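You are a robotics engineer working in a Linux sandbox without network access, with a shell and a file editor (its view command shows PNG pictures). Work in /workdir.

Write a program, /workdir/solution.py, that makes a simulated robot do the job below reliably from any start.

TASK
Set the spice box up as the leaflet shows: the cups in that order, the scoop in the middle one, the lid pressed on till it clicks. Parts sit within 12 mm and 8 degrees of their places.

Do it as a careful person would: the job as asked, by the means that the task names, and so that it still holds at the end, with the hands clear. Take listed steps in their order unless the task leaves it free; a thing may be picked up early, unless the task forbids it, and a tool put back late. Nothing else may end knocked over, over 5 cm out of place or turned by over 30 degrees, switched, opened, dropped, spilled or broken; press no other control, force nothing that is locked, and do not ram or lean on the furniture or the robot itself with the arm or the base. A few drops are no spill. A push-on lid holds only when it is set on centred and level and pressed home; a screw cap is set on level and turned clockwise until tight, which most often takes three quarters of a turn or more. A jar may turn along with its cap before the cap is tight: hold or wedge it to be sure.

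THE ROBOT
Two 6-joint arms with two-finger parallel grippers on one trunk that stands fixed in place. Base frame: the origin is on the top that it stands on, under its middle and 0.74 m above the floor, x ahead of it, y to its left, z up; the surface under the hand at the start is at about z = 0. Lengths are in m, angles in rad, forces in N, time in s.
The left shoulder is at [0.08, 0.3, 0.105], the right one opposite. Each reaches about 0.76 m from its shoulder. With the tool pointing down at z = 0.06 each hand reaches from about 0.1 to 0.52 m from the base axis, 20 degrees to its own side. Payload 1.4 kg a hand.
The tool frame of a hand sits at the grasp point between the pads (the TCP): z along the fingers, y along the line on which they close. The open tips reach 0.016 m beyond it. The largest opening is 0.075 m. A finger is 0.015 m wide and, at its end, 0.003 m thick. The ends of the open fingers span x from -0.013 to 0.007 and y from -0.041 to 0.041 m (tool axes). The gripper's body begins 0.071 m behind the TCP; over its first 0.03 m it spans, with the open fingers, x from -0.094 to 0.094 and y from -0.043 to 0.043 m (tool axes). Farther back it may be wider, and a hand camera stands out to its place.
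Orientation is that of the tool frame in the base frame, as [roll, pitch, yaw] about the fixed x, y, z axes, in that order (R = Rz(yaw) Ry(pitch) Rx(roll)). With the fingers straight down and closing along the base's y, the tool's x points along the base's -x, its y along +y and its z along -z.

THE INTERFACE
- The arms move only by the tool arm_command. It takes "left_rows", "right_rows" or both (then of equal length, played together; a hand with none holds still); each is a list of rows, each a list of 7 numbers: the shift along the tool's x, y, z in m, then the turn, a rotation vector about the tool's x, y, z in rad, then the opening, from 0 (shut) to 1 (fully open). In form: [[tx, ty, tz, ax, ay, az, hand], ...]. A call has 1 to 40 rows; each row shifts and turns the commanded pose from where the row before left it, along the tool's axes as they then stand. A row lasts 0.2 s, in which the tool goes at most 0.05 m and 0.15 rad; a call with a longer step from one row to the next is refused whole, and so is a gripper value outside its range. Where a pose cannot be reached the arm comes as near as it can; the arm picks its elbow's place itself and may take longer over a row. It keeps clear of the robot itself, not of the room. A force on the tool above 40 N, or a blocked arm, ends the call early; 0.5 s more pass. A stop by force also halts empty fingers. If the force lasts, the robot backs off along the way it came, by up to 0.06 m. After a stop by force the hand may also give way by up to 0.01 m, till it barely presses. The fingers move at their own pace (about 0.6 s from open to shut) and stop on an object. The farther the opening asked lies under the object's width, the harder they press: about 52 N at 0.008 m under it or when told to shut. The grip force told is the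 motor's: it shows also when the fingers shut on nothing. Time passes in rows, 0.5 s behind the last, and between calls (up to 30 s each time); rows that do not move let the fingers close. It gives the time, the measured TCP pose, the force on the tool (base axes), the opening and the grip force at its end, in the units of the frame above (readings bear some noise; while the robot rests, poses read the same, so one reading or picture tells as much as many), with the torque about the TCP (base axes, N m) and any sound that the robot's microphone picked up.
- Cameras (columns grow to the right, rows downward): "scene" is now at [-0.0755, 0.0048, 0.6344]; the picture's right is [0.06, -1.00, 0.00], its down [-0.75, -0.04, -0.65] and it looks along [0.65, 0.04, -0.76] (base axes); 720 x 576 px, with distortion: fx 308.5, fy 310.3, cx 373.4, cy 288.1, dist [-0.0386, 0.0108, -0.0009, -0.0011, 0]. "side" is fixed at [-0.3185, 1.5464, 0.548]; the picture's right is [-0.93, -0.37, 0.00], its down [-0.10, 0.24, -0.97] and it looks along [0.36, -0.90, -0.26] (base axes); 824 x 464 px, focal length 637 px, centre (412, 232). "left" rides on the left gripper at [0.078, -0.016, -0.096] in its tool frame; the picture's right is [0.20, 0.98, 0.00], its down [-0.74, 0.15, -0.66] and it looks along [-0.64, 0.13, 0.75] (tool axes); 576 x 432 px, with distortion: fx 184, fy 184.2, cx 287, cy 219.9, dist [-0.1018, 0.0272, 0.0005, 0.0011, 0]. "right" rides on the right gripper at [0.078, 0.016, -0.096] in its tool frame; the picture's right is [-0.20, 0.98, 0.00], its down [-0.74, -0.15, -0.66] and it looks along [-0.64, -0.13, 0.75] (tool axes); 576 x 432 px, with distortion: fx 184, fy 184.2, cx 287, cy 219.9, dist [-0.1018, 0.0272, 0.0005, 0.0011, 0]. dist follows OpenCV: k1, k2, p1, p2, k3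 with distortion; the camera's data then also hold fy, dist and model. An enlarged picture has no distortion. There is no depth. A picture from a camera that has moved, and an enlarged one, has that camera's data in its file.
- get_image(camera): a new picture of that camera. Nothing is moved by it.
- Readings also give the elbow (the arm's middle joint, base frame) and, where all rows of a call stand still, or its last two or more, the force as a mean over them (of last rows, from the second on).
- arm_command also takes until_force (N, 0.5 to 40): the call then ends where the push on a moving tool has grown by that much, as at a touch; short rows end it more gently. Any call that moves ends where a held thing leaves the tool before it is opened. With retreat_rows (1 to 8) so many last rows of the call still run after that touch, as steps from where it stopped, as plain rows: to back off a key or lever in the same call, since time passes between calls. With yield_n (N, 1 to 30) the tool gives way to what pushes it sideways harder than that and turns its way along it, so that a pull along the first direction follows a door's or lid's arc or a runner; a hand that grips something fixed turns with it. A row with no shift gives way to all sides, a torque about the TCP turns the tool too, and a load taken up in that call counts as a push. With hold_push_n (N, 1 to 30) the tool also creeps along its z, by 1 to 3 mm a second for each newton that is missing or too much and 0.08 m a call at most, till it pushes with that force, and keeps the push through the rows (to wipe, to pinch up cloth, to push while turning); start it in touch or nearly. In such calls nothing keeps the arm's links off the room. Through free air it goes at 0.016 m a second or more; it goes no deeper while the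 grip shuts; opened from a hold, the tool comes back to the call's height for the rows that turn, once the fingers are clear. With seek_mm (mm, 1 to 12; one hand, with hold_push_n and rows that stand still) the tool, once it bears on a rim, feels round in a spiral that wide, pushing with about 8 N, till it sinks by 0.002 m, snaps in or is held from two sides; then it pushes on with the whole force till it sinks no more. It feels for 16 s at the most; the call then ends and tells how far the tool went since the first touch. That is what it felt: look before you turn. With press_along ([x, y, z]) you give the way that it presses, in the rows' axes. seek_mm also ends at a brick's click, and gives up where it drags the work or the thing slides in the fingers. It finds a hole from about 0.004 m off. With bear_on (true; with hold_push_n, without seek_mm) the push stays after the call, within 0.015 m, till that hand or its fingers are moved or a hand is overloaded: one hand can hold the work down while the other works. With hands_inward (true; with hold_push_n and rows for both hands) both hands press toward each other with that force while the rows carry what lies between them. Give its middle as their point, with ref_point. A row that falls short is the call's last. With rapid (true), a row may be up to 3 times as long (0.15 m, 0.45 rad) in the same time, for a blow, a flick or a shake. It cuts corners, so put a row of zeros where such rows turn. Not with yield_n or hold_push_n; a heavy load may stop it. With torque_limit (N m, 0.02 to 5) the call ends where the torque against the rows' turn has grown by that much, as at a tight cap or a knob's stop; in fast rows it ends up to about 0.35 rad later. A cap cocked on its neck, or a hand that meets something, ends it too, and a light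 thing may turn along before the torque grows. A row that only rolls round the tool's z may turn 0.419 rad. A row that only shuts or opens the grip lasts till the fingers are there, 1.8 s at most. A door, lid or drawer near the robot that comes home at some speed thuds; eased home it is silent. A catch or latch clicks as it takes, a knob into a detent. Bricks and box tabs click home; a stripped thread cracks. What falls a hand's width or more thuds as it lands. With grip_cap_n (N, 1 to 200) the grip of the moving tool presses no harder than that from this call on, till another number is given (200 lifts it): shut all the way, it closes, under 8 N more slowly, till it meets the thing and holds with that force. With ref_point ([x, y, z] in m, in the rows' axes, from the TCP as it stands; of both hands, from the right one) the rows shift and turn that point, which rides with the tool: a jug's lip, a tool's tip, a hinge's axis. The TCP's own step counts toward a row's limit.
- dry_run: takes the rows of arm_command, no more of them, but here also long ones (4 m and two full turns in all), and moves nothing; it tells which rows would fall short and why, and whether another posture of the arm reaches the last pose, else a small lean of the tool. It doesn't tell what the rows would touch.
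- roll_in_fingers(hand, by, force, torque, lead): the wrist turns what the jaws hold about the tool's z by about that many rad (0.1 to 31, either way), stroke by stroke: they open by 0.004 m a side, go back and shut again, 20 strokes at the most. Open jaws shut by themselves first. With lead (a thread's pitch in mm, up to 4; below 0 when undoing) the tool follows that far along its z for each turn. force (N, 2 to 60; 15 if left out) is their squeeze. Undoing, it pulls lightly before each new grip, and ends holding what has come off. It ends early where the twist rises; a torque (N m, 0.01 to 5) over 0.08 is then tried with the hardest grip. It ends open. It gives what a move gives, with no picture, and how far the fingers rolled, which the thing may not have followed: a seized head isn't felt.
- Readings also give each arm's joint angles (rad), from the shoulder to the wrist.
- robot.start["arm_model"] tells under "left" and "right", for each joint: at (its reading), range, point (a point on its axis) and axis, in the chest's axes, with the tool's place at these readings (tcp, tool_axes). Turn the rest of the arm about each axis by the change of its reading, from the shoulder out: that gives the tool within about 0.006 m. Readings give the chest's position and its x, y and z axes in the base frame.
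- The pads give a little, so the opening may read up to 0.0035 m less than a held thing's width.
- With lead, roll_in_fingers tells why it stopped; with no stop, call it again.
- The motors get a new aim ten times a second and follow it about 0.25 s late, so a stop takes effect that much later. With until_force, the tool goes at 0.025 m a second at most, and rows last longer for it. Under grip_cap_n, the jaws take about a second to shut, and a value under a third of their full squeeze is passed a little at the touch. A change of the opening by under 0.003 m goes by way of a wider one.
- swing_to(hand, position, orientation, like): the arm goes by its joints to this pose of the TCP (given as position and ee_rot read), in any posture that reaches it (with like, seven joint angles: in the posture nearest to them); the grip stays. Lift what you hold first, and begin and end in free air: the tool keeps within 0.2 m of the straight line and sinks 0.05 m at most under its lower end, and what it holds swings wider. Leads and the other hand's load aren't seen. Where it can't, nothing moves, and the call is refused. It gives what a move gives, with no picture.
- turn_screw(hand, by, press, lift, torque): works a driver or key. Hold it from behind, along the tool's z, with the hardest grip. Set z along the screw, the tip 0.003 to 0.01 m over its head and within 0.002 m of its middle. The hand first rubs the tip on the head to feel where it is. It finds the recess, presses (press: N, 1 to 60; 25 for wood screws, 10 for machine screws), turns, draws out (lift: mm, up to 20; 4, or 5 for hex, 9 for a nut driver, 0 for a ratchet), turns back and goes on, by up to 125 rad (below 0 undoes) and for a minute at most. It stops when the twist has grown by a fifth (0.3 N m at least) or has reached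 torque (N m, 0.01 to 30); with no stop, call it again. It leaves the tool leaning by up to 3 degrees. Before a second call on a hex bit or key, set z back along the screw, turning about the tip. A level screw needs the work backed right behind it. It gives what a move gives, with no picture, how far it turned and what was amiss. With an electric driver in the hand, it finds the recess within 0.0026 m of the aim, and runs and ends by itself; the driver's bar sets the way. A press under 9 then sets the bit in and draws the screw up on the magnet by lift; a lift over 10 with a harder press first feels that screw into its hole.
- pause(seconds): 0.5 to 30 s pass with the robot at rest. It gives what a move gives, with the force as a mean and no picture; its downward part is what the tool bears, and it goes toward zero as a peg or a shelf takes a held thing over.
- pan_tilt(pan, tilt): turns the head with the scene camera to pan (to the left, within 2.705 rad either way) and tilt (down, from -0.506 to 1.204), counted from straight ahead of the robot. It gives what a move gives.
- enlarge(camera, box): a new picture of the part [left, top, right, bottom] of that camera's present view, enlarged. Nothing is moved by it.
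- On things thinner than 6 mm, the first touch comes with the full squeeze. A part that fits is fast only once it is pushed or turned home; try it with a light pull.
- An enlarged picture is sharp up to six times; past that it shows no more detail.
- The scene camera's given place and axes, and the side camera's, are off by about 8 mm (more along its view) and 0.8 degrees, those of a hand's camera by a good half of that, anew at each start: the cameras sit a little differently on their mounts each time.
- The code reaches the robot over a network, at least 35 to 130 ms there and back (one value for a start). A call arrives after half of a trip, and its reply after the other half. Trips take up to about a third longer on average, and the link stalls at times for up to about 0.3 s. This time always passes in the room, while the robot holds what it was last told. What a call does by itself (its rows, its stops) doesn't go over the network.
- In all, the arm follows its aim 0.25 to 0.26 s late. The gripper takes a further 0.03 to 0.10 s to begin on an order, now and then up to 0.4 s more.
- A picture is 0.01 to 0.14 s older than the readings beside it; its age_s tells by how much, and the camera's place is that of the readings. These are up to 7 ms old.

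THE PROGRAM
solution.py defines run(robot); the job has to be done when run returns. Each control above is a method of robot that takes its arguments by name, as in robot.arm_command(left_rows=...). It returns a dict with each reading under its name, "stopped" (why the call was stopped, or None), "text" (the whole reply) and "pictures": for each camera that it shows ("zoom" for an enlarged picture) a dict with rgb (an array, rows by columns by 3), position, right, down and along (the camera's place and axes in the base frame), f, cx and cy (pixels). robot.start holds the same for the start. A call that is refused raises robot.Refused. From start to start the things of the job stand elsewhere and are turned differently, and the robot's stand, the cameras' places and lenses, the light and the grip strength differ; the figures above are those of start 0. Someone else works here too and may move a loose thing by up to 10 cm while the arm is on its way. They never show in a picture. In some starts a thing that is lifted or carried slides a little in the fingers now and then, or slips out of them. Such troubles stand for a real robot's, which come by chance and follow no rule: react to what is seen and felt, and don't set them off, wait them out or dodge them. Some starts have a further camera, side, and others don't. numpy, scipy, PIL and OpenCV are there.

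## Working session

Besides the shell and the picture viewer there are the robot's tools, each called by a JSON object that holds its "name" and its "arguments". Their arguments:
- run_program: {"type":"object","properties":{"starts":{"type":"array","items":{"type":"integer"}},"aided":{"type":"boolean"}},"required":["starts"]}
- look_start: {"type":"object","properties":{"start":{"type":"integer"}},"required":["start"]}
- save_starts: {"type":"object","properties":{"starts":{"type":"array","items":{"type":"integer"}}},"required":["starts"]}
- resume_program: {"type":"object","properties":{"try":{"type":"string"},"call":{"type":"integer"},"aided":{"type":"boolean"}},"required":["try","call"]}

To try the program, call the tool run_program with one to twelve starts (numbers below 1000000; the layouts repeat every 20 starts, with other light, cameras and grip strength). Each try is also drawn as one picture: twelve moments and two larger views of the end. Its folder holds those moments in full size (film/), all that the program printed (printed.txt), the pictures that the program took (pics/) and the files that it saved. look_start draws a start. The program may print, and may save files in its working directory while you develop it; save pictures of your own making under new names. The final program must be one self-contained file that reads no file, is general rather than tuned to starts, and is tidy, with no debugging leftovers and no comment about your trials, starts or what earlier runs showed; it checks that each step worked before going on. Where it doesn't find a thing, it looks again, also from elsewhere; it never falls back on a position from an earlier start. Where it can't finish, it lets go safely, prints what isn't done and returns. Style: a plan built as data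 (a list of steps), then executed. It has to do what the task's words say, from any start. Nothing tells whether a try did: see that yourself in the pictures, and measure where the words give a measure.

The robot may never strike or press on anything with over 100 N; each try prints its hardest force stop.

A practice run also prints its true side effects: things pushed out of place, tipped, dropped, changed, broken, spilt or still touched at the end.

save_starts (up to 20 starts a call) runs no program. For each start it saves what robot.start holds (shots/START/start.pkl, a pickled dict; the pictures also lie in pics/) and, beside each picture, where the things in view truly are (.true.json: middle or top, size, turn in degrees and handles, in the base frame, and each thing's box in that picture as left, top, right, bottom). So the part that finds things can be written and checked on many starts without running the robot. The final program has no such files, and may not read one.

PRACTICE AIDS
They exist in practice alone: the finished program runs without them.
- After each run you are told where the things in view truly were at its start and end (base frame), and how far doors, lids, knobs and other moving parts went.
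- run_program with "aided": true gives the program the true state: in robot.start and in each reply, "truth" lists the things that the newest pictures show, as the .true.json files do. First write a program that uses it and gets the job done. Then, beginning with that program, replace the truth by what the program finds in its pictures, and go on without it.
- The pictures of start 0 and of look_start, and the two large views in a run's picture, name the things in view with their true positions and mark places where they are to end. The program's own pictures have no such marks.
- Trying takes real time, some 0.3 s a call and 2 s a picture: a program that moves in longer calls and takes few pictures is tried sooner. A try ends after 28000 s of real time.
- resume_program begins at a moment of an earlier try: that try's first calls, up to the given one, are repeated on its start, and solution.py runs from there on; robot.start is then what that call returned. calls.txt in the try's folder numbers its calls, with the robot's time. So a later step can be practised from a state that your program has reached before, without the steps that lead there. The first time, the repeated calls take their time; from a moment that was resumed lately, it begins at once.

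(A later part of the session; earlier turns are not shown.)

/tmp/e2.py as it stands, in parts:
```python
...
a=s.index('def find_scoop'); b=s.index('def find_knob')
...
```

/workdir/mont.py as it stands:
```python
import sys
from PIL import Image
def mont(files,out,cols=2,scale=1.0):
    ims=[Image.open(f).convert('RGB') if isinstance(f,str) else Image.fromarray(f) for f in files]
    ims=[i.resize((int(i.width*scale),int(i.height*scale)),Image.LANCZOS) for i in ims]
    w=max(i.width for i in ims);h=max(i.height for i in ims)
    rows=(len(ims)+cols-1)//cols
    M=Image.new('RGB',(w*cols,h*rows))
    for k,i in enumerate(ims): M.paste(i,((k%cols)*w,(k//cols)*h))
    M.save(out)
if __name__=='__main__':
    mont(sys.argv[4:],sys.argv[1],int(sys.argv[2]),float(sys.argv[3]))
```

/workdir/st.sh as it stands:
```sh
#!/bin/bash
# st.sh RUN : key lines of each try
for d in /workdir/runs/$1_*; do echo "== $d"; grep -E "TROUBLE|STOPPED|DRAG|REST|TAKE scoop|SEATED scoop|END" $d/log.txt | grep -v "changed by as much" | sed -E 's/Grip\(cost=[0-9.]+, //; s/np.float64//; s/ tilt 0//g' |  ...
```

{"name": "run_program", "arguments": {"starts": [108,103,128,110,111,112,114,115], "aided": true}}

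```text
start 108: the program ran to its end; ended at 657 s after 347 calls; force stops 0; side effects: none; picture: runs/041_start108/film.png
truly, at the start (base frame, m): round spice tin middle [0.345, -0.274, 0.025], turned -90.0 degrees; turmeric cup middle [0.402, 0.215, 0.021], turned 44.0 degrees; red chilli cup middle [0.323, 0.105, 0.025], turned -178.0 degrees; coconut cup middle [0.176, -0.086, 0.021], turned -17.0 degrees; mustard seed cup middle [0.546, 0.073, 0.021], turned -165.0 degrees; pink salt cup middle [0.447, 0.021, 0.025], turned 93.0 degrees; cardamom cup middle [0.118, 0.025, 0.021], turned -24.0 degrees; cumin cup middle [0.459, -0.068, 0.025], turned 162.0 degrees; spice scoop middle [0.157, -0.503, 0.006], turned -179.0 degrees; spice tin lid middle [0.385, -0.536, 0.023], turned 2.0 degrees; leaflet middle [0.637, -0.296, 0.133], turned -92.0 degrees; teal tray middle [0.372, -0.535, 0.006], turned -90.0 degrees; blue tray middle [0.369, 0.035, 0.006], turned -90.0 degrees
truly, at the end (base frame, m): round spice tin middle [0.344, -0.276, 0.025], turned -88.0 degrees; turmeric cup middle [0.348, -0.277, 0.025], turned -15.0 degrees; red chilli cup middle [0.404, -0.278, 0.025], turned 124.0 degrees; coconut cup middle [0.373, -0.329, 0.025], turned -147.0 degrees; mustard seed cup middle [0.31, -0.326, 0.025], turned 150.0 degrees; pink salt cup middle [0.288, -0.274, 0.025], turned 32.0 degrees; cardamom cup middle [0.314, -0.223, 0.025], turned 117.0 degrees; cumin cup middle [0.372, -0.226, 0.025], turned -168.0 degrees; spice scoop middle [0.347, -0.278, 0.039], turned -92.0 degrees; spice tin lid middle [0.344, -0.276, 0.06], turned 43.0 degrees
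Trouble at 'put the coconut cup in its place': the hand's camera does not find the coconut where it was.
The spice box is set up.

start 103: the program ran to its end; ended at 606 s after 427 calls; force stops 0; side effects: none; picture: runs/041_start103/film.png
truly, at the start (base frame, m): round spice tin middle [0.363, 0.008, 0.025], turned 9.0 degrees; turmeric cup middle [0.189, 0.137, 0.021], turned -30.0 degrees; red chilli cup middle [0.357, 0.47, 0.021], turned -16.0 degrees; coconut cup middle [0.414, 0.237, 0.025], turned 96.0 degrees; mustard seed cup middle [0.204, 0.038, 0.021], turned -83.0 degrees; pink salt cup middle [0.216, 0.33, 0.021], turned 100.0 degrees; cardamom cup middle [0.16, 0.235, 0.021], turned -18.0 degrees; cumin cup middle [0.391, 0.315, 0.025], turned -175.0 degrees; spice scoop middle [0.164, -0.219, 0.006], turned 155.0 degrees; spice tin lid middle [0.41, -0.232, 0.023], turned -90.0 degrees; blue tray middle [0.38, 0.28, 0.006], turned -88.0 degrees; teal tray middle [0.392, -0.262, 0.006], turned -90.0 degrees; leaflet middle [0.648, 0.007, 0.133], turned -91.0 degrees
truly, at the end (base frame, m): round spice tin middle [0.363, 0.009, 0.025], turned 9.0 degrees; turmeric cup middle [0.362, 0.008, 0.025], turned -20.0 degrees; red chilli cup middle [0.421, 0.009, 0.025], turned -46.0 degrees; coconut cup middle [0.393, -0.042, 0.025], turned 36.0 degrees; mustard seed cup middle [0.332, -0.044, 0.025], turned -113.0 degrees; pink salt cup middle [0.304, 0.007, 0.025], turned 40.0 degrees; cardamom cup middle [0.333, 0.06, 0.025], turned -118.0 degrees; cumin cup middle [0.392, 0.061, 0.025], turned -115.0 degrees; spice scoop middle [0.363, 0.009, 0.039], turned -89.0 degrees; spice tin lid middle [0.363, 0.009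, 0.06], turned -60.0 degrees
The spice box is set up.

start 128: the program ran to its end; ended at 713 s after 361 calls; force stops 0; side effects: none; picture: runs/041_start128/film.png
truly, at the start (base frame, m): round spice tin middle [0.345, -0.274, 0.025], turned -90.0 degrees; turmeric cup middle [0.402, 0.215, 0.021], turned 44.0 degrees; red chilli cup middle [0.323, 0.105, 0.025], turned -178.0 degrees; coconut cup middle [0.176, -0.086, 0.021], turned -17.0 degrees; mustard seed cup middle [0.546, 0.073, 0.021], turned -165.0 degrees; pink salt cup middle [0.447, 0.021, 0.025], turned 93.0 degrees; cardamom cup middle [0.118, 0.025, 0.021], turned -24.0 degrees; cumin cup middle [0.459, -0.068, 0.025], turned 162.0 degrees; spice scoop middle [0.157, -0.503, 0.006], turned -179.0 degrees; spice tin lid middle [0.385, -0.536, 0.023], turned 2.0 degrees; leaflet middle [0.637, -0.296, 0.133], turned -92.0 degrees; teal tray middle [0.372, -0.535, 0.006], turned -90.0 degrees; blue tray middle [0.369, 0.035, 0.006], turned -90.0 degrees
truly, at the end (base frame, m): round spice tin middle [0.345, -0.274, 0.025], turned -90.0 degrees; turmeric cup middle [0.345, -0.273, 0.025], turned -26.0 degrees; red chilli cup middle [0.401, -0.272, 0.025], turned 122.0 degrees; coconut cup middle [0.374, -0.324, 0.025], turned -147.0 degrees; mustard seed cup middle [0.315, -0.324, 0.025], turned 158.0 degrees; pink salt cup middle [0.286, -0.274, 0.025], turned 33.0 degrees; cardamom cup middle [0.316, -0.22, 0.025], turned -164.0 degrees; cumin cup middle [0.374, -0.22, 0.025], turned -147.0 degrees; spice scoop middle [0.345, -0.274, 0.039], turned -90.0 degrees; spice tin lid middle [0.345, -0.274, 0.06], turned 42.0 degrees
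The spice box is set up.

start 110: the program ran to its end; ended at 695 s after 356 calls; force stops 0; side effects: none; picture: runs/041_start110/film.png
truly, at the start (base frame, m): round spice tin middle [0.397, -0.224, 0.025], turned -93.0 degrees; turmeric cup middle [0.567, 0.0, 0.021], turned -93.0 degrees; red chilli cup middle [0.179, -0.137, 0.021], turned 65.0 degrees; coconut cup middle [0.442, -0.054, 0.025], turned 116.0 degrees; mustard seed cup middle [0.286, -0.039, 0.025], turned -99.0 degrees; pink salt cup middle [0.466, 0.077, 0.025], turned -90.0 degrees; cardamom cup middle [0.139, 0.052, 0.021], turned -54.0 degrees; cumin cup middle [0.369, 0.035, 0.025], turned -90.0 degrees; spice scoop middle [0.251, -0.606, 0.011], turned 165.0 degrees; spice tin lid middle [0.384, -0.464, 0.023], turned -86.0 degrees; leaflet middle [0.629, -0.269, 0.133], turned -88.0 degrees; teal tray middle [0.368, -0.495, 0.006], turned -86.0 degrees; blue tray middle [0.369, 0.035, 0.006], turned -90.0 degrees
truly, at the end (base frame, m): round spice tin middle [0.397, -0.224, 0.025], turned -93.0 degrees; turmeric cup middle [0.398, -0.224, 0.025], turned -56.0 degrees; red chilli cup middle [0.455, -0.225, 0.025], turned 25.0 degrees; coconut cup middle [0.426, -0.275, 0.025], turned 16.0 degrees; mustard seed cup middle [0.367, -0.276, 0.025], turned -110.0 degrees; pink salt cup middle [0.341, -0.225, 0.025], turned -137.0 degrees; cardamom cup middle [0.368, -0.171, 0.025], turned -24.0 degrees; cumin cup middle [0.426, -0.174, 0.025], turned -80.0 degrees; spice scoop middle [0.398, -0.225, 0.039], turned -90.0 degrees; spice tin lid middle [0.397, -0.224, 0.06], turned -46.0 degrees
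Trouble at 'put the turmeric cup in its place': the hand's camera does not find the turmeric where it was.
The spice box is set up.

start 111: the program ran to its end; ended at 685 s after 311 calls; force stops 0; side effects: none; picture: runs/041_start111/film.png
truly, at the start (base frame, m): round spice tin middle [0.259, -0.077, 0.025], turned -170.0 degrees; turmeric cup middle [0.27, 0.177, 0.025], turned 143.0 degrees; red chilli cup middle [0.465, -0.021, 0.021], turned -145.0 degrees; coconut cup middle [0.615, 0.254, 0.021], turned -17.0 degrees; mustard seed cup middle [0.204, 0.089, 0.021], turned 176.0 degrees; pink salt cup middle [0.452, 0.229, 0.025], turned -90.0 degrees; cardamom cup middle [0.356, 0.369, 0.021], turned 66.0 degrees; cumin cup middle [0.368, 0.212, 0.025], turned 29.0 degrees; spice scoop middle [0.326, -0.565, 0.006], turned -91.0 degrees; spice tin lid middle [0.387, -0.32, 0.023], turned -90.0 degrees; teal tray middle [0.369, -0.35, 0.006], turned -90.0 degrees; blue tray middle [0.369, 0.185, 0.006], turned -90.0 degrees; leaflet middle [0.628, -0.082, 0.133], turned -90.0 degrees
truly, at the end (base frame, m): round spice tin middle [0.259, -0.077, 0.025], turned -170.0 degrees; turmeric cup middle [0.259, -0.076, 0.025], turned 114.0 degrees; red chilli cup middle [0.317, -0.076, 0.025], turned 174.0 degrees; coconut cup middle [0.288, -0.129, 0.025], turned -82.0 degrees; mustard seed cup middle [0.23, -0.128, 0.025], turned 146.0 degrees; pink salt cup middle [0.2, -0.077, 0.025], turned -100.0 degrees; cardamom cup middle [0.229, -0.027, 0.025], turned -24.0 degrees; cumin cup middle [0.286, -0.025, 0.025], turned -70.0 degrees; spice scoop middle [0.26, -0.076, 0.039], turned -88.0 degrees; spice tin lid middle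 [0.259, -0.077, 0.06], turned -40.0 degrees
The spice box is set up.

start 112: the program ran to its end; ended at 842 s after 437 calls; force stops 0; side effects: none; picture: runs/041_start112/film.png
truly, at the start (base frame, m): round spice tin middle [0.365, -0.076, 0.025], turned -92.0 degrees; turmeric cup middle [0.201, 0.16, 0.021], turned 29.0 degrees; red chilli cup middle [0.55, 0.222, 0.021], turned 133.0 degrees; coconut cup middle [0.166, -0.129, 0.021], turned -156.0 degrees; mustard seed cup middle [0.453, 0.111, 0.025], turned -8.0 degrees; pink salt cup middle [0.431, 0.268, 0.025], turned -147.0 degrees; cardamom cup middle [0.191, 0.068, 0.021], turned -166.0 degrees; cumin cup middle [0.27, 0.275, 0.025], turned -65.0 degrees; spice scoop middle [0.447, -0.531, 0.006], turned -29.0 degrees; spice tin lid middle [0.363, -0.309, 0.023], turned -95.0 degrees; teal tray middle [0.342, -0.338, 0.006], turned -95.0 degrees; blue tray middle [0.369, 0.185, 0.006], turned -90.0 degrees; leaflet middle [0.65, -0.163, 0.133], turned -91.0 degrees
truly, at the end (base frame, m): round spice tin middle [0.365, -0.076, 0.025], turned -92.0 degrees; turmeric cup middle [0.366, -0.075, 0.025], turned -2.0 degrees; red chilli cup middle [0.423, -0.072, 0.025], turned 133.0 degrees; coconut cup middle [0.397, -0.125, 0.025], turned -106.0 degrees; mustard seed cup middle [0.336, -0.127, 0.025], turned -8.0 degrees; pink salt cup middle [0.304, -0.074, 0.025], turned -158.0 degrees; cardamom cup middle [0.334, -0.024, 0.025], turned 174.0 degrees; cumin cup middle [0.39, -0.023, 0.025], turned -112.0 degrees; spice scoop middle [0.365, -0.073, 0.039], turned -87.0 degrees; spice tin lid middle [0.365, -0.076, 0.06], turned -55.0 degrees
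Trouble at 'put the chilli cup in its place': the hand's camera does not find the chilli where it was.
Trouble at 'put the chilli cup in its place': the tin is no longer under the hand.
The spice box is set up.

start 114: the program ran to its end; ended at 660 s after 338 calls; force stops 0; side effects: none; picture: runs/041_start114/film.png
truly, at the start (base frame, m): round spice tin middle [0.421, -0.048, 0.025], turned 176.0 degrees; turmeric cup middle [0.369, 0.323, 0.025], turned -90.0 degrees; red chilli cup middle [0.594, 0.25, 0.021], turned 30.0 degrees; coconut cup middle [0.283, 0.149, 0.025], turned -123.0 degrees; mustard seed cup middle [0.22, -0.011, 0.021], turned -38.0 degrees; pink salt cup middle [0.426, 0.191, 0.025], turned -48.0 degrees; cardamom cup middle [0.178, 0.205, 0.021], turned 166.0 degrees; cumin cup middle [0.413, 0.423, 0.021], turned -156.0 degrees; spice scoop middle [0.17, -0.196, 0.006], turned -63.0 degrees; spice tin lid middle [0.374, -0.296, 0.023], turned -92.0 degrees; blue tray middle [0.369, 0.235, 0.006], turned -90.0 degrees; teal tray middle [0.369, -0.329, 0.006], turned -92.0 degrees; leaflet middle [0.641, -0.033, 0.133], turned -91.0 degrees
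truly, at the end (base frame, m): round spice tin middle [0.421, -0.048, 0.025], turned 176.0 degrees; turmeric cup middle [0.422, -0.049, 0.025], turned -130.0 degrees; red chilli cup middle [0.48, -0.048, 0.025], turned 19.0 degrees; coconut cup middle [0.451, -0.098, 0.025], turned -84.0 degrees; mustard seed cup middle [0.394, -0.098, 0.025], turned -58.0 degrees; pink salt cup middle [0.362, -0.05, 0.025], turned -49.0 degrees; cardamom cup middle [0.391, 0.002, 0.025], turned 96.0 degrees; cumin cup middle [0.451, 0.005, 0.025], turned 132.0 degrees; spice scoop middle [0.423, -0.049, 0.039], turned -89.0 degrees; spice tin lid middle [0.421, -0.048, 0.06], turned -62.0 degrees
Trouble at 'put the cumin cup in its place': the hand's camera does not find the cumin where it was.
The spice box is set up.

start 115: the program ran to its end; ended at 913 s after 445 calls; force stops 0; side effects: none; picture: runs/041_start115/film.png
truly, at the start (base frame, m): round spice tin middle [0.363, -0.127, 0.025], turned 8.0 degrees; turmeric cup middle [0.191, -0.005, 0.021], turned 140.0 degrees; red chilli cup middle [0.383, 0.077, 0.025], turned 59.0 degrees; coconut cup middle [0.324, 0.343, 0.021], turned -55.0 degrees; mustard seed cup middle [0.29, 0.118, 0.025], turned 63.0 degrees; pink salt cup middle [0.43, 0.328, 0.021], turned -89.0 degrees; cardamom cup middle [0.166, 0.088, 0.021], turned 33.0 degrees; cumin cup middle [0.605, 0.124, 0.021], turned 168.0 degrees; spice scoop middle [0.264, -0.602, 0.006], turned -65.0 degrees; spice tin lid middle [0.364, -0.371, 0.023], turned -91.0 degrees; teal tray middle [0.345, -0.4, 0.006], turned -91.0 degrees; blue tray middle [0.369, 0.135, 0.006], turned -90.0 degrees; leaflet middle [0.63, -0.17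, 0.133], turned -93.0 degrees
truly, at the end (base frame, m): round spice tin middle [0.363, -0.126, 0.025], turned 8.0 degrees; turmeric cup middle [0.364, -0.125, 0.025], turned 105.0 degrees; red chilli cup middle [0.423, -0.128, 0.025], turned 19.0 degrees; coconut cup middle [0.39, -0.179, 0.025], turned -85.0 degrees; mustard seed cup middle [0.332, -0.177, 0.025], turned 39.0 degrees; pink salt cup middle [0.303, -0.125, 0.025], turned -105.0 degrees; cardamom cup middle [0.333, -0.074, 0.025], turned 77.0 degrees; cumin cup middle [0.391, -0.075, 0.025], turned 159.0 degrees; spice scoop middle [0.365, -0.127, 0.039], turned -91.0 degrees; spice tin lid middle [0.363, -0.126, 0.06], turned -51.0 degrees
Trouble at 'put the pink salt cup in its place': the pink salt does not come over its place.
Trouble at 'put the cardamom cup in its place': the left arm was stopped on its way: stopped in row 9 (left hand): the held thing left the tool; the commanded pose is now the measured one.
The spice box is set up.
```

```bash
cd /workdir; ./st.sh 041; cat lg.sh; grep -v "^\S* \S*   survey\|held\|  sight [a-z ]* 0\.[0-9]* .* z " runs/041_start108/log.txt | cut -c1-200 | head -90
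```

```text
== /workdir/runs/041_start103
[344 396s] TAKE scoop left cost 1.3 tilt 25 yaw 244 point=(0.01, 0, 0), depth=0.006, facing=1.5707963267948966, slide=0, width=0.044, opening=0.054)
[355 453s] REST scoop [ 0.22 -0.02  0.01] -150.0 -60.0 tilt 25.0 cost 0.002
[364 482s] TAKE scoop right cost 0.3 tilt 20 yaw 30 point=(0.02, 0, 0), depth=0.006, facing=3.141592653589793, slide=0, width=0.0075, opening=0.016)
[392 540s]   SEATED scoop [-0.76  1.13  0.03] true [ 0 10 -5] yaw -89
[427 606s] END turm [-1 -1 -4] chil [58  0 -4] coco [ 30 -51  -4] must [-31 -53  -4] pink [-59  -2  -4] card [-30  51  -4] cumi [29 52 -4] scoo [ 0 10 -5] yaw -89 lid [ 0  0 2
== /workdir/runs/041_start108
[87 179s] TROUBLE the hand's camera does not find the coconut where it was
[143 298s] REST mustard [ 0.22 -0.19  0.04] 0.0 -70.0 tilt 30.0 cost 0.0
[289 534s] TAKE scoop right cost 1.2 tilt 20 yaw 360 point=(0.02, 0, 0), depth=0.006, facing=3.141592653589793, slide=0, width=0.0075, opening=0.016)
[315 596s]   SEATED scoop [ 2.48 -1.19  1.32] true [ 3  9 -5] yaw -92
[347 657s] END turm [ 4 -1 -4] chil [60 -2 -4] coco [ 29 -53  -4] must [-34 -50  -4] pink [-56   2  -4] card [-30  53  -4] cumi [28 50 -4] scoo [ 3  8 -5] yaw -92 lid [ 0  0 2
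== /workdir/runs/041_start110
[42 74s] REST turmeric [ 0.24 -0.22  0.04] 0.0 -70.0 tilt 35.0 cost 0.0
[60 124s] TROUBLE the hand's camera does not find the turmeric where it was
[278 492s] TAKE scoop right cost 10.3 tilt 25 yaw 210 point=(0, 0, 0), depth=0.006, facing=(0.7853981633974483), slide=-0.004, width=0.024, opening=0.032)
[289 545s] REST scoop [ 0.24 -0.22  0.01] -90.0 -45.0 tilt 45.0 cost 1.076
[297 576s] TAKE scoop right cost 1.1 tilt 14 yaw 90 point=(0.02, 0, 0), depth=0.006, facing=3.141592653589793, slide=0, width=0.0075, opening=0.016)
[324 634s]   SEATED scoop [-0.25  0.43 -0.39] true [ 1  9 -5] yaw -90
[356 695s] END turm [ 1  0 -4] chil [58 -1 -4] coco [ 29 -51  -4] must [-30 -52  -4] pink [-56  -1  -4] card [-29  53  -4] cumi [29 50 -4] scoo [ 1  9 -5] yaw -90 lid [ 0  0 2
== /workdir/runs/041_start111
[226 448s] TAKE scoop right cost 0.6 tilt 25 yaw -91 point=(0.02, 0, 0), depth=0.006, facing=0, slide=0, width=0.0075, opening=0.016)
[237 504s] REST scoop [0.29 0.11 0.01] 0.0 0.0 tilt 25.0 cost 0.314
[244 525s] TAKE scoop left cost 0.2 tilt 20 yaw 0 point=(0.02, 0, 0), depth=0.006, facing=0, slide=0, width=0.0075, opening=0.016)
[271 599s]   SEATED scoop [ 0.34  0.51 -0.07] true [ 1 11 -5] yaw -88
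[311 684s] END turm [ 0  1 -4] chil [58  1 -4] coco [ 29 -52  -4] must [-29 -51  -4] pink [-59   0  -4] card [-30  50  -4] cumi [27 52 -4] scoo [ 1 11 -5] yaw -88 lid [ 0  0 2
== /workdir/runs/041_start112
[70 118s] TROUBLE the hand's camera does not find the chilli where it was
[107 179s] TROUBLE the tin is no longer under the hand
[296 510s] REST cumin [ 0.24 -0.02  0.04] 0.0 -60.0 tilt 14.0 cost 0.0
[347 600s] TAKE scoop right cost 0.5 tilt 25 yaw -28 point=(0.02, 0, 0), depth=0.006, facing=0, slide=0, width=0.0075, opening=0.016)
[359 661s] REST scoop [0.3  0.1  0.01] 0.0 0.0 tilt 25.0 cost 0.297
[366 682s] TAKE scoop left cost 1.1 tilt 30 yaw -0 point=(0.02, 0, 0), depth=0.006, facing=0, slide=0, width=0.0075, opening=0.016)
[402 765s]   SEATED scoop [-1.47 -1.25 -0.51] true [-1 13 -5] yaw -87
[437 842s] END turm [ 1  1 -4] chil [58  4 -4] coco [ 32 -49  -4] must [-29 -51  -4] pink [-61   2  -4] card [-31  52  -4] cumi [25 53 -4] scoo [-1 13 -5] yaw -87 lid [ 0  0 2
== /workdir/runs/041_start114
[206 395s] REST cumin [ 0.32 -0.14  0.04] 0.0 -60.0 tilt 25.0 cost 0.0
[218 445s] TROUBLE the hand's camera does not find the cumin where it was
[279 531s] TAKE scoop right cost 1.0 tilt 14 yaw 118 point=(0.02, 0, 0), depth=0.006, facing=3.141592653589793, slide=0, width=0.0075, opening=0.016)
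[307 601s]   SEATED scoop [-0.07  0.36 -0.63] true [ 1  9 -5] yaw -89
[338 660s] END turm [ 1 -1 -4] chil [59  0 -4] coco [ 30 -50  -4] must [-27 -50  -4] pink [-59  -2  -4] card [-30  50  -4] cumi [30 53 -4] scoo [ 2  9 -5] yaw -89 lid [ 0  0 2
== /workdir/runs/041_start115
[107 207s] REST coconut [ 0.19 -0.14  0.04] 0.0 -70.0 tilt 20.0 cost 0.001
[200 374s] TROUBLE the pink salt does not come over its place
[246 457s] STOPPED stopped in row 9 (left hand): the held thing left the tool; the commanded pose is now the measured one
[246 457s] TROUBLE the left arm was stopped on its way: stopped in row 9 (left hand): the held thing left the tool; the commanded pose is now the measured one
[272 506s] REST cardamom [ 0.19 -0.08  0.04] 0.0 60.0.0 cost 0.145
[321 611s] REST cumin [ 0.22 -0.2   0.04] 0.0 -70.0 tilt 35.0 cost 0.0
[372 706s] TAKE scoop right cost 0.7 tilt 14 yaw -64 point=(0.02, 0, 0), depth=0.006, facing=0, slide=0, width=0.0075, opening=0.016)
[383 772s] REST scoop [ 0.21 -0.2   0.01] -60.0 -60.0 tilt 14.0 cost 0.697
[391 802s] TAKE scoop right cost 1.2 tilt 20 yaw 120 point=(0.02, 0, 0), depth=0.006, facing=3.141592653589793, slide=0, width=0.0075, opening=0.016)
[415 852s]   SEATED scoop [ 1.16  1.24 -0.  ] true [ 2 10 -5] yaw -91
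[445 912s] END turm [ 1  1 -4] chil [60 -2 -4] coco [ 27 -53  -4] must [-31 -51  -4] pink [-60   1  -4] card [-30  52  -4] cumi [28 51 -4] scoo [ 2  9 -5] yaw -91 lid [ 0  0 2
== /workdir/runs/041_start128
[39 92s] REST turmeric [ 0.39 -0.04  0.04] 0.0 -50.0 tilt 20.0 cost 0.002
[140 318s] REST mustard [ 0.23 -0.19  0.04] 0.0 -70.0 tilt 30.0 cost 0.0
[296 571s] TAKE scoop right cost 1.2 tilt 20 yaw 360 point=(0.02, 0, 0), depth=0.006, facing=3.141592653589793, slide=0, width=0.0075, opening=0.016)
[329 650s]   SEATED scoop [ 1.32 -0.23 -0.1 ] true [-1 10 -5] yaw -90
[361 712s] END turm [ 0  1 -4] chil [56  2 -4] coco [ 29 -50  -4] must [-30 -50  -4] pink [-59   0  -4] card [-29  54  -4] cumi [29 54 -4] scoo [ 0 10 -5] yaw -90 lid [ 0  0 2
#!/bin/bash
grep -vE "line |track|held|sight tin|survey cups|survey lid|survey tin|calibrate|changed by as much" /workdir/runs/$1/log.txt | sed -E 's/Grip\(cost=[0-9.]+, //; s/np.float64//; s/point=\(0, 0, 0\), //; s/, facing=None//; s/, width=.*//; s/(must|pink|card|cumi|lid|tin|turm) \[[^]]*\] //g' | cut -c1-${2:-200}
[6 4s] calibrate left [ -6.63   1.49   1.6    3.31 -14.41   1.23] 0.99
[10 7s] calibrate right [ -5.14   5.11  -1.61   3.49 -12.86   1.91] 0.923
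[26 26s] SURVEY turm [-21 -30   2] chil [-15 -23  -2] coco [-14 -17   2] must [-27 -26   2] pink [-19 -23  -2] card [-12 -18   2] cumi [-19 -21  -2] lid [-17 -18  -1] tin [-18 -15   0] seated [] spots
[26 26s] TAKE turmeric right cost 4.8 tilt 35 yaw 60 Grip(cost=0.6, point=(0, 0, 0), depth=0.012, facing=None, slide=0, width=0.055, opening=0.072)
[29 70s]   sight tin 0.688 [15.19 19.62 -1.64] [ 1.19 -0.63] 0.007
[30 70s]   sight tin 0.792 [ 0.43 -0.28 -0.67] [-0.04  0.16] 0.0
[42 92s] DELIVER turmeric cost 0.0 yaw 0
[44 99s]   sight tin 0.521 [-1.24 -6.22 -0.33] [0.65 0.33] -0.002
[48 103s]     track 0.667 [ 2.28 -1.2  -0.31] [-0.21  0.03] 0.0
[48 103s]   line turmeric [-8.55  1.04  9.33] slant 1.454 true [-5  2 51] tilt 3
[51 105s]     track 0.656 [-0.06 -0.13  0.23] [-0.14  0.06] 0.0
[51 105s]   line turmeric [-1.34  0.48  9.32] slant 0.304 true [ 2  1 51] tilt 1
[54 107s]     track 0.604 [ 0.03 -0.34  0.04] [-0.01  0.09] 0.0
[54 107s]   line turmeric [0.14 0.04 9.39] slant 0.557 true [ 4  0 50] tilt 1
[55 111s]   lowered turmeric short 0.344 [0.1 0.1 3.4] true [ 3  0 -4] tilt 0
[59 117s]   sight tin 0.771 [-0.07 -0.41  0.3 ] [-0.23 -1.65] -0.003
[59 117s]   SEATED turmeric [1.49 0.15 0.  ] true [ 4  0 -4] tilt 0
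[59 117s] TAKE chilli right cost 0.0 tilt 20 yaw 60 Grip(cost=0, point=(0, 0, 0), depth=0.012, facing=None, slide=0.004, width=0.055, opening=0.072)
[61 124s]   sight chilli 1.0 [0.05 4.79 4.52] [1.01 1.24] z 48.5 true [-15 -18   3]
[68 134s] DELIVER chilli cost 0.0 yaw 0
[70 140s]   sight tin 0.552 [-0.47  0.99 -1.92] [-0.48 -0.06] -0.0
[74 144s]     track 0.604 [ 4.58 -4.35  0.41] [ 1.12 -0.57] 0.006
[74 144s]   line chilli [-8.04  3.44  9.05] slant 1.383 true [54  1 50] tilt 1
[77 147s]     track 0.635 [-0.1  -0.29 -0.23] [0.39 0.02] -0.0
[77 147s]   line chilli [0.12 0.73 9.83] slant 0.318 true [62 -3 50] tilt 2
[78 150s]   lowered chilli short 1.112 [ 0.8 -1.3  4.3] true [60 -3 -4] tilt 1
[82 156s]   sight tin 1.156 [-3.9   5.3   3.15] [-1.83  0.2 ] -0.651
[82 156s]   SEATED chilli [ 0.82 -0.41  0.  ] true [60 -3 -4] tilt 0
[84 167s] TAKE coconut right cost 0.5 tilt 25 yaw 60 Grip(cost=0, point=(0, 0, 0), depth=0.012, facing=None, slide=0.004, width=0.055, opening=0.072)
[87 179s] TROUBLE the hand's camera does not find the coconut where it was
[102 192s] SURVEY turm [-16 -17   0] chil [-18 -17   0] coco [-14 -17   2] must [-27 -26   2] pink [-19 -23  -2] card [-12 -18   2] cumi [-19 -21  -2] lid [-17 -18  -1] tin [-17 -16   0] seated ['turm
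[102 192s] TAKE coconut right cost 1.1 tilt 20 yaw 60 Grip(cost=0, point=(0, 0, 0), depth=0.012, facing=None, slide=0.004, width=0.055, opening=0.072)
[114 223s] DELIVER coconut cost 1.1 yaw -70
[116 228s]   sight tin 0.823 [ 5.36  1.81 -0.29] [-0.21 -1.05] 0.588
[120 233s]     track 0.823 [-0.06 -1.97 -0.02] [ 0.21 -0.05] -0.32
[120 233s]   line coconut [-1.66  4.94 10.61] slant 0.419 true [ 27 -49  53] tilt 1
[123 235s]     track 0.792 [ 0.12 -0.28  0.1 ] [ 0.14 -0.02] -0.295
[123 235s]   line coconut [-0.65 -0.16  8.96] slant 0.352 true [ 28 -54  51] tilt 1
[124 239s]   lowered coconut short -0.091 [-0.9  0.3  1.5] true [ 28 -53  -4] tilt 1
[128 245s]   sight tin 1.344 [-0.29  2.47  0.18] [-0.14  0.1 ] -0.891
[128 245s]   SEATED coconut [ 1.5  -2.34  0.  ] true [ 28 -53  -4] tilt 0
[128 245s] TAKE mustard left cost 0.9 tilt 30 yaw -30 Grip(cost=0, point=(0, 0, 0), depth=0.012, facing=None, slide=0.004, width=0.055, opening=0.072)
[133 281s]   sight tin 1.729 [ 5.99  3.25 14.56] [0.04 2.03] -4.473
[134 281s]   sight tin 1.76 [-0.21  0.09 -0.02] [ 0.   -0.03] -3.552
[143 298s] REST mustard [ 0.22 -0.19  0.04] 0.0 -70.0 tilt 30.0 cost 0.0
[149 311s]   touch at -3.149 [0.5 0.9 5.2] [-15 -15  -3]
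[154 332s] TAKE mustard right cost 0.5 tilt 8 yaw 30 Grip(cost=0, point=(0, 0, 0), depth=0.012, facing=None, slide=0.004, width=0.055, opening=0.072)
[157 343s]   sight mustard 1.0 [ 2.03 -3.33 -1.71] [0.28 0.76] z 42.3 true [-13 -19   0]
[159 346s]   sight mustard 1.0 [ 0.78  1.34 -0.62] [0.06 0.16] z 42.3 true [-12 -16   0]
[161 348s]   sight mustard 1.0 [ 0.18 -0.17 -0.13] [-0.04  0.06] z 42.4 true [-12 -16   0]
[166 355s] DELIVER mustard cost 0.3 yaw 20
[168 358s]   sight tin 0.854 [ 0.08  0.19 -0.05] [-1.01  0.32] 0.504
[172 362s]     track 0.458 [ 0.31 -1.56  0.78] [-0.5  -0.48] -0.791
[172 362s]   line mustard [0.49 3.23 9.89] slant 0.369 true [-32 -46  51] tilt 1
[175 364s]     track 0.417 [ 0.25 -0.17 -0.3 ] [ 0.01 -0.13] -0.782
[175 364s]   line mustard [-0.08  0.7  10.2 ] slant 0.271 true [-33 -49  51] tilt 1
[177 369s]   lowered mustard short 0.306 [-1.3  0.8  4.3] true [-35 -50  -4] tilt 0
[181 375s]   sight tin 1.156 [-0.17 -0.18 -3.43] [-0.9   0.31] -1.294
[181 375s]   SEATED mustard [-1.57 -1.03  0.  ] true [-34 -47  -4] tilt 0
[181 375s] TAKE pink salt right cost 0.2 tilt 25 yaw 40 Grip(cost=0, point=(0, 0, 0), depth=0.012, facing=None, slide=0.004, width=0.055, opening=0.072)
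[183 382s]   sight pink salt 1.0 [2.18 6.91 6.17] [1.92 0.27] z 50.2 true [-17 -16   4]
[190 392s] DELIVER pink salt cost 0.1 yaw -20
[192 396s]   sight tin 0.76 [-0.21 -5.47  0.94] [ 0.98 -0.11] -0.255
[196 400s]     track 0.854 [-0.23  1.82 -0.23] [0.29 0.03] -0.533
[196 400s]   line pink salt [-1.33 -1.7   7.15] slant 0.24 true [-59   1  48] tilt 1
[199 402s]     track 0.854 [-0.03 -0.04  0.01] [ 0.09 -0.08] -0.531
[199 402s]   line pink salt [1.21 0.1  8.95] slant 0.163 true [-57   3  50] tilt 1
[202 404s]     track 0.896 [0.13 0.06 0.4 ] [-0.02  0.02] -0.531
[202 404s]   line pink salt [-0.37 -0.41  9.36] slant 0.125 true [-59   2  50] tilt 1
[203 408s]   lowered pink salt short 0.284 [0.9 0.8 3.4] true [-57   2  -4] tilt 0
[207 413s]   sight tin 2.24 [-0.36 -1.44  0.44] [-0.34  0.27] 0.345
[207 413s]   SEATED pink salt [ 3.04 -0.41  0.  ] true [-56   2  -4] tilt 0
[226 426s] TAKE cardamom right cost 1.3 tilt 25 yaw 140 Grip(cost=0, point=(0, 0, 0), depth=0.012, facing=None, slide=0.004, width=0.055, opening=0.072)
[236 452s] DELIVER cardamom cost 0.8 yaw -80
[238 460s]   sight tin 0.948 [-1.13 -0.48  1.25] [ 0.99 -0.09] -1.096
[242 465s]     track 1.271 [ 0.85  1.6  -0.25] [-0.26 -0.01] -0.839
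[242 465s]   line cardamom [-2.01 -0.64  9.61] slant 1.012 true [-29  53  52] tilt 1
[245 467s]     track 1.229 [-0.13 -0.12 -0.18] [0.11 0.13] -0.851
[245 467s]   line cardamom [0.21 0.47 9.49] slant 0.171 true [-27  54  52] tilt 1
[246 471s]   lowered cardamom short -0.104 [-0.8 -0.8 -0.1] true [-29  53  -3] tilt 1
[250 475s]   sight tin 2.406 [-1.22 -0.15  0.46] [-0.56 -0.03] 0.174
[250 475s]   SEATED cardamom [ 0.04 -0.14  0.  ] true [-29  54  -4] tilt 0
[250 475s] TAKE cumin right cost 1.6 tilt 14 yaw 30 Grip(cost=0, point=(0, 0, 0), depth=0.012, facing=None, slide=0.004, width=0.055, opening=0.072)
[254 492s]   sight cumin 1.0 [1.27 1.09 0.54] [-0.33 -0.05] z 45.5 true [-15 -17  -1]
[259 499s] DELIVER cumin cost 1.6 yaw 60
[261 503s]   sight tin 1.146 [ 1.18 -2.83 -0.48] [-0.15  1.14] -0.803
[265 509s]     track 1.479 [ 2.44  1.27 -2.19] [-0.67 -0.49] -0.799
[265 509s]   line cumin [-3.74 -0.06 12.3 ] slant 0.9 true [27 51 55] tilt 0
[268 511s]     track 1.354 [-0.05 -0.15  0.11] [0.07 0.17] -0.78
[268 511s]   line cumin [-0.96  0.62  8.62] slant 0.212 true [30 52 51] tilt 1
```

```bash
cd /workdir; ls runs/040_start108/pics | head -8; awk '{print $1,$2,$4}' runs/040_start108/calls.txt | sed -n '150,262p' | grep -v dry_run | awk '{printf "%s:%s:%s ", $1,$2,substr($3,1,3)}'; echo; ls runs/040_start108/pics | grep png | tr '\n' ' ' | cut -c1-4000; sed -n 1,200p load.py; grep -n "112\|TROUBLE" runs/041_start112/log.txt | head -5; grep -B22 -m1 "no longer under" runs/041_start112/log.txt | cut -c1-190;  grep -B26 -m1 "does not come over" runs/041_start115/log.txt | cut -c1-190
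```

```text
000_left.json
000_left.png
000_right.json
000_right.png
000_scene.json
000_scene.png
000_side.json
000_side.png
150:282.5:arm 151:282.6:enl 152:282.8:enl 153:284.7:arm 154:284.7:enl 155:284.9:enl 156:288.4:arm 157:289.3:arm 158:291.5:arm 159:294.1:arm 160:294.1:enl 161:314.7:arm 162:316.3:arm 163:325.0:arm 164:329.4:arm 165:329.4:enl 166:331.3:enl 167:337.1:arm 168:337.2:enl 169:339.9:arm 170:339.9:enl 171:341.8:arm 172:341.9:enl 173:342.7:arm 174:344.9:arm 175:346.9:arm 176:346.9:enl 177:349.4:arm 178:355.1:arm 179:355.1:enl 180:357.6:arm 181:360.0:arm 182:361.5:arm 183:362.9:arm 184:365.2:arm 185:366.6:arm 186:375.3:arm 187:381.7:arm 188:391.5:arm 189:393.9:arm 190:393.9:enl 191:396.4:arm 192:396.5:enl 193:398.4:arm 194:398.5:enl 195:399.4:arm 196:401.6:arm 197:403.5:arm 198:403.6:enl 199:405.9:arm 200:408.5:arm 201:408.6:enl 202:410.3:enl 203:412.4:arm 204:412.5:enl 205:412.7:enl 206:414.7:arm 207:414.7:enl 208:414.9:enl 209:418.5:arm 210:419.3:arm 211:421.5:arm 212:422.9:arm 213:422.9:enl 214:431.7:arm 215:431.7:enl 216:434.5:arm 217:434.6:enl 218:436.5:arm 219:436.5:enl 220:437.4:arm 221:439.6:arm 222:441.6:arm 223:441.7:enl 224:444.0:arm 225:448.0:arm 226:448.1:enl 227:450.5:enl 228:453.1:arm 229:453.1:enl 230:453.3:enl 231:455.2:arm 232:455.3:enl 233:455.5:enl 234:457.4:arm 235:457.5:enl 236:457.7:enl 237:459.6:arm 238:459.7:enl 239:459.9:enl 240:463.5:arm 241:464.5:arm 242:466.6:arm 243:468.0:arm 244:468.1:enl 245:479.4:arm 246:480.8:arm 
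000_left.png 000_right.png 000_scene.png 000_side.png 004_zoom.png 006_zoom.png 009_zoom.png 011_zoom.png 018_scene.png 019_zoom.png 020_zoom.png 021_zoom.png 022_zoom.png 023_zoom.png 024_zoom.png 025_zoom.png 026_zoom.png 027_zoom.png 028_zoom.png 029_zoom.png 034_zoom.png 035_zoom.png 038_zoom.png 040_zoom.png 042_zoom.png 049_zoom.png 053_zoom.png 054_zoom.png 056_zoom.png 058_zoom.png 064_zoom.png 070_scene.png 071_zoom.png 072_zoom.png 073_zoom.png 074_zoom.png 075_zoom.png 076_zoom.png 077_zoom.png 078_zoom.png 079_zoom.png 080_zoom.png 081_zoom.png 085_zoom.png 086_zoom.png 093_zoom.png 095_zoom.png 099_zoom.png 103_zoom.png 104_zoom.png 106_zoom.png 107_zoom.png 109_zoom.png 110_zoom.png 113_zoom.png 114_zoom.png 116_zoom.png 117_zoom.png 124_zoom.png 126_zoom.png 129_zoom.png 133_zoom.png 137_zoom.png 138_zoom.png 140_zoom.png 141_zoom.png 143_zoom.png 144_zoom.png 150_zoom.png 157_zoom.png 159_zoom.png 161_zoom.png 165_zoom.png 169_zoom.png 170_zoom.png 172_zoom.png 173_zoom.png 175_zoom.png 176_zoom.png 178_zoom.png 179_zoom.png 185_zoom.png 191_zoom.png 192_zoom.png 195_zoom.png 197_zoom.png 199_zoom.png 203_zoom.png 207_zoom.png 219_zoom.png 222_zoom.png 224_zoom.png 228_zoom.png 231_zoom.png 232_zoom.png 234_zoom.png 235_zoom.png 237_zoom.png 238_zoom.png 244_zoom.png 246_zoom.png 248_zoom.png 250_zoom.png 255_zoom.png 258_zoom.png 259_zoom.png 261_zoom.png 262_zoom.png 264_zoom.png 265_zoom.png 267_zoom.png 268_zoom.png 270_zoom.png 271_zoom.png 277_zoom.png 300_zoom.png 302_zoom.png 304_zoom.png 308_zoom.png 311_zoom.png 312_zoom.png 315_zoom.png 316_zoom.png 318_zoom.png 319_zoom.png 324_zoom.png 327_zoom.png 329_zoom.png 333_zoom.png 336_zoom.png 337_zoom.png 339_zoom.png 340_zoom.png 342_zoom.png 343_zoom.png 349_zoom.png 351_scene.png 352_zoom.png 353_zoom.png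 354_zoom.png 355_zoom.png 356_zoom.png 357_zoom.png 358_zoom.png 359_zoom.png 360_zoom.png 361_zoom.png 362_zoom.png 363_zoom.png 365_zoom.png 367_zoom.png 369_zoom.png 374_zoom.png 377_zoom.png 378_zoom.png 380_zoom.png 381_zoom.png 383_zoom.png 384_zoom.png 389_zoom.png 390_zoom.png 393_zoom.png 395_zoom.png 397_zoom.png 401_zoom.png 404_zoom.png 405_zoom.png 407_zoom.png 408_zoom.png 410_zoom.png 411_zoom.png 421_zoom.png 
import pickle,glob,os,re,numpy as np
from PIL import Image
from mont import mont
def load(d):
    L=pickle.load(open(d+'/log.pkl','rb'))
    files=sorted((f for f in glob.glob(d+'/pics/*.png') if not os.path.basename(f).startswith('000_')),key=lambda f:int(os.path.basename(f).split('_')[0]))
    k=0; pics={}
    for c,p in L[0][2]['pictures'].items():
        if os.path.exists(f'{d}/pics/000_{c}.png'): p['rgb']=np.array(Image.open(f'{d}/pics/000_{c}.png').convert('RGB'))
    for i,(n,kw,r) in enumerate(L):
        if i==0: continue
        for c,p in r['pictures'].items():
            if k<len(files): pics[i]=Lazy(p,files[k]); k+=1
    return L,pics
class Lazy(dict):
    def __init__(s,p,f): super().__init__(p); s.file=f
    def __getitem__(s,k):
        if k=='rgb': return np.array(Image.open(s.file).convert('RGB'))
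        return super().__getitem__(k)
def tr(L,i=0):
    T={}
    for e in L[:i+1]:
        for t in e[2].get('truth',[]): T[t['name']]=t
    return T
34:[70 118s] TROUBLE the hand's camera does not find the chilli where it was
52:[107 179s] TROUBLE the tin is no longer under the hand
205:[401 765s]   sight tin 3.271 [-0.52  1.71 -0.63] [-0.17 -0.14] 2.112
[65 109s]   sight tin 0.979 [ 5.17 19.97 -3.06] [ 1.27 -3.14] 0.035
[66 109s]   sight tin 1.156 [-0.18 -0.   -0.07] [-0.02  0.01] 0.0
[68 116s]   sight chilli 0.781 [14.07  4.42 -6.06] [ 0.72 -0.53] z 37.9 true [-1 -5 -4]
[70 118s]   sight chilli 0.031 [ -9.98 -16.06   8.65] [-0.31 -0.11] z 51.1 true [-41  47   9]
[70 118s] TROUBLE the hand's camera does not find the chilli where it was
[84 131s]   survey cups [1.   1.   1.   1.   0.96 0.9  0.93] [0.21 0.09 0.1  0.11 0.04 0.04 0.05]
[85 131s]   survey lid 0.8181818 0.81358683 [ 0.38 -0.32  0.03]
[85 131s]   survey tin [0.9  0.31]
[85 131s] SURVEY turm [ 1 -5  0] chil [-13  -6   2] coco [ 4 -7  2] must [-5 -6 -2] pink [ -9 -10  -2] card [ -1 -10   2] cumi [ -6 -13  -2] lid [ 7 -3 -1] tin [ 1 -4  0] seated ['turmeric']
[85 131s] TAKE chilli left cost 1.5 tilt 30 yaw -20 Grip(cost=0.6, point=(0, 0, 0), depth=0.012, facing=None, slide=0, width=0.055, opening=0.072)
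[88 154s]   sight chilli 0.927 [ 5.29 -1.31  1.98] [-0.   -0.16] z 46.0 true [-8 -7  4]
[90 157s]   sight chilli 0.875 [ 1.36 -3.13  0.84] [-0.84  0.36] z 45.5 true [ -9 -10   4]
[92 159s]   sight chilli 0.865 [-0.12 -0.32  0.04] [-0.02  0.06] z 45.0 true [-10  -9   3]
[97 165s]     held chilli 0.719 gap 54.8 [1.46 0.45 3.5 ] [ 0.19  0.76 -0.  ] true [-8 -8  2]
[98 168s] DELIVER chilli cost 0.1 yaw -20
[100 172s]   sight tin 0.688 [-4.48 -0.32  2.31] [0.39 0.43] -0.001
[101 172s]     held chilli 0.573 gap 54.8 [ 1.71 -0.68 -1.3 ] [ 0.16 -0.97  0.  ] true [-3 -5  1]
[103 177s]     held chilli 0.688 gap 54.8 [-1.25  0.51  0.92] [-0.12  0.81  0.  ] true [-5 -6  6] t1/2
[104 177s]     track 0.302 [-2.97 -3.56  4.71] [-0.65  0.36] 0.002
[104 177s]   line chilli [ 2.22  3.75 -0.21] slant 2.131 true [63  3 42] tilt 2
[106 179s]     held chilli 0.708 gap 54.8 [-0.08  0.27  0.08] [-0.24  0.38 -0.  ] true [-4 -4  4]
[107 179s]     track 0.292 [-0.38  0.92  0.56] [0.43 0.45] -0.002
[107 179s] TROUBLE the tin is no longer under the hand
[168 321s]   SEATED mustard [0.31 0.89 0.  ] true [-31 -50  -4] tilt 0
[168 321s] TAKE pink salt left cost 0.3 tilt 25 yaw 0 Grip(cost=0, point=(0, 0, 0), depth=0.012, facing=None, slide=0.004, width=0.055, opening=0.072)
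[172 342s]   sight pink salt 1.0 [14.01 16.67 -2.09] [-0.21  0.12] z 41.9 true [-10  -4   0]
[174 345s]   sight pink salt 1.0 [-0.48 -1.51 -0.74] [0.14 0.01] z 42.0 true [-14  -9   0]
[178 350s]     held pink salt 0.885 gap 55.8 [ 1.48  0.33 -1.36] [ 0.1  -0.76 -0.  ] true [-15  -7   1]
[179 353s] DELIVER pink salt cost 0.2 yaw -20
[181 358s]   sight tin 0.99 [-0.53 -1.85  3.71] [0.12 0.59] -0.623
[182 358s]     held pink salt 0.833 gap 55.8 [0.95 0.   1.1 ] [-0.64 -0.31 -0.  ] true [-14  -8   0]
[184 363s]     held pink salt 0.844 gap 55.8 [-0.28 -0.04  0.4 ] [ 0.12 -0.15 -0.  ] true [-15 -10   1] t1/2
[185 363s]     track 1.042 [-1.55 -1.73 -0.04] [-0.17  0.1 ] -0.349
[185 363s]   line pink salt [0.93 3.63 7.63] slant 1.005 true [-59   4  50] tilt 2
[187 365s]     held pink salt 0.604 gap 55.8 [-1.23  0.2   0.51] [ 0.41 -2.49  0.  ] true [-13  -9   0]
[188 365s]     track 1.156 [ 0.2  -0.04 -0.15] [-0.08 -0.15] -0.353
[188 365s]   line pink salt [ 4.41 -0.08 10.7 ] slant 2.748 true [-59   1  53] tilt 1
[190 367s]     held pink salt 0.865 gap 55.8 [ 1.27 -0.14 -0.52] [-0.49  2.49 -0.  ] true [-14  -9   0] t3/4
[191 367s]     track 1.125 [-0.07  0.06 -0.29] [-0.17  0.09] -0.338
[191 367s]   line pink salt [-2.38 -0.21  8.12] slant 2.891 true [-61   0  50] tilt 4
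[193 370s]     held pink salt 0.896 gap 55.8 [ 0.07 -0.04 -0.06] [ 0.03  0.05 -0.  ] true [-15  -9   0]
[194 370s]     track 1.0 [-0.22 -0.29  0.23] [0.14 0.09] -0.331
[194 370s]   line pink salt [-1.48  0.21  8.07] slant 0.252 true [-61   1  50] tilt 1
[196 372s]     held pink salt 0.844 gap 55.8 [ 0.24 -0.12 -0.31] [0.2  0.22 0.  ] true [-15  -9  -1]
[197 372s]     track 1.052 [ 0.03  0.05 -0.64] [ 0.08 -0.12] -0.35
[197 372s]   line pink salt [ 1.11 -2.44 13.63] slant 0.285 true [-58  -2  56] tilt 1
[199 374s]     held pink salt 0.844 gap 55.8 [-0.31  0.12  0.33] [-0.16 -0.28  0.  ] true [-14 -10   1]
[200 374s]     track 1.062 [0.26 0.32 0.55] [-0.15 -0.1 ] -0.347
[200 374s]   line pink salt [-0.12  2.73  6.51] slant 0.229 true [-60   4  48] tilt 1
[200 374s] TROUBLE the pink salt does not come over its place
```

```bash
cd /workdir; cat runs/040_start108/pics/244_zoom.json | head -c 600; python - <<'E'
import cv2,numpy as np
d='runs/040_start108/pics/'
ims=[]
for k in (185,228,232,235,238,244,255,277,324):
    im=cv2.resize(cv2.imread(d+'%03d_zoom.png'%k),(576,432)); cv2.putText(im,str(k),(5,25),0,.8,(0,255,255),2); ims.append(im)
cv2.imwrite('/tmp/a.png',np.vstack([np.hstack(ims[i:i+3]) for i in (0,3,6)]))
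E
```

```text
{"position": [0.1949, -0.3484, 0.184], "right": [-0.3537, 0.9319, 0.0802], "down": [0.4945, 0.1134, 0.8617], "along": [0.794, 0.3445, -0.5009], "f": 427.8, "cx": 258.7, "cy": 371.1, "age_s": 0.107}
```

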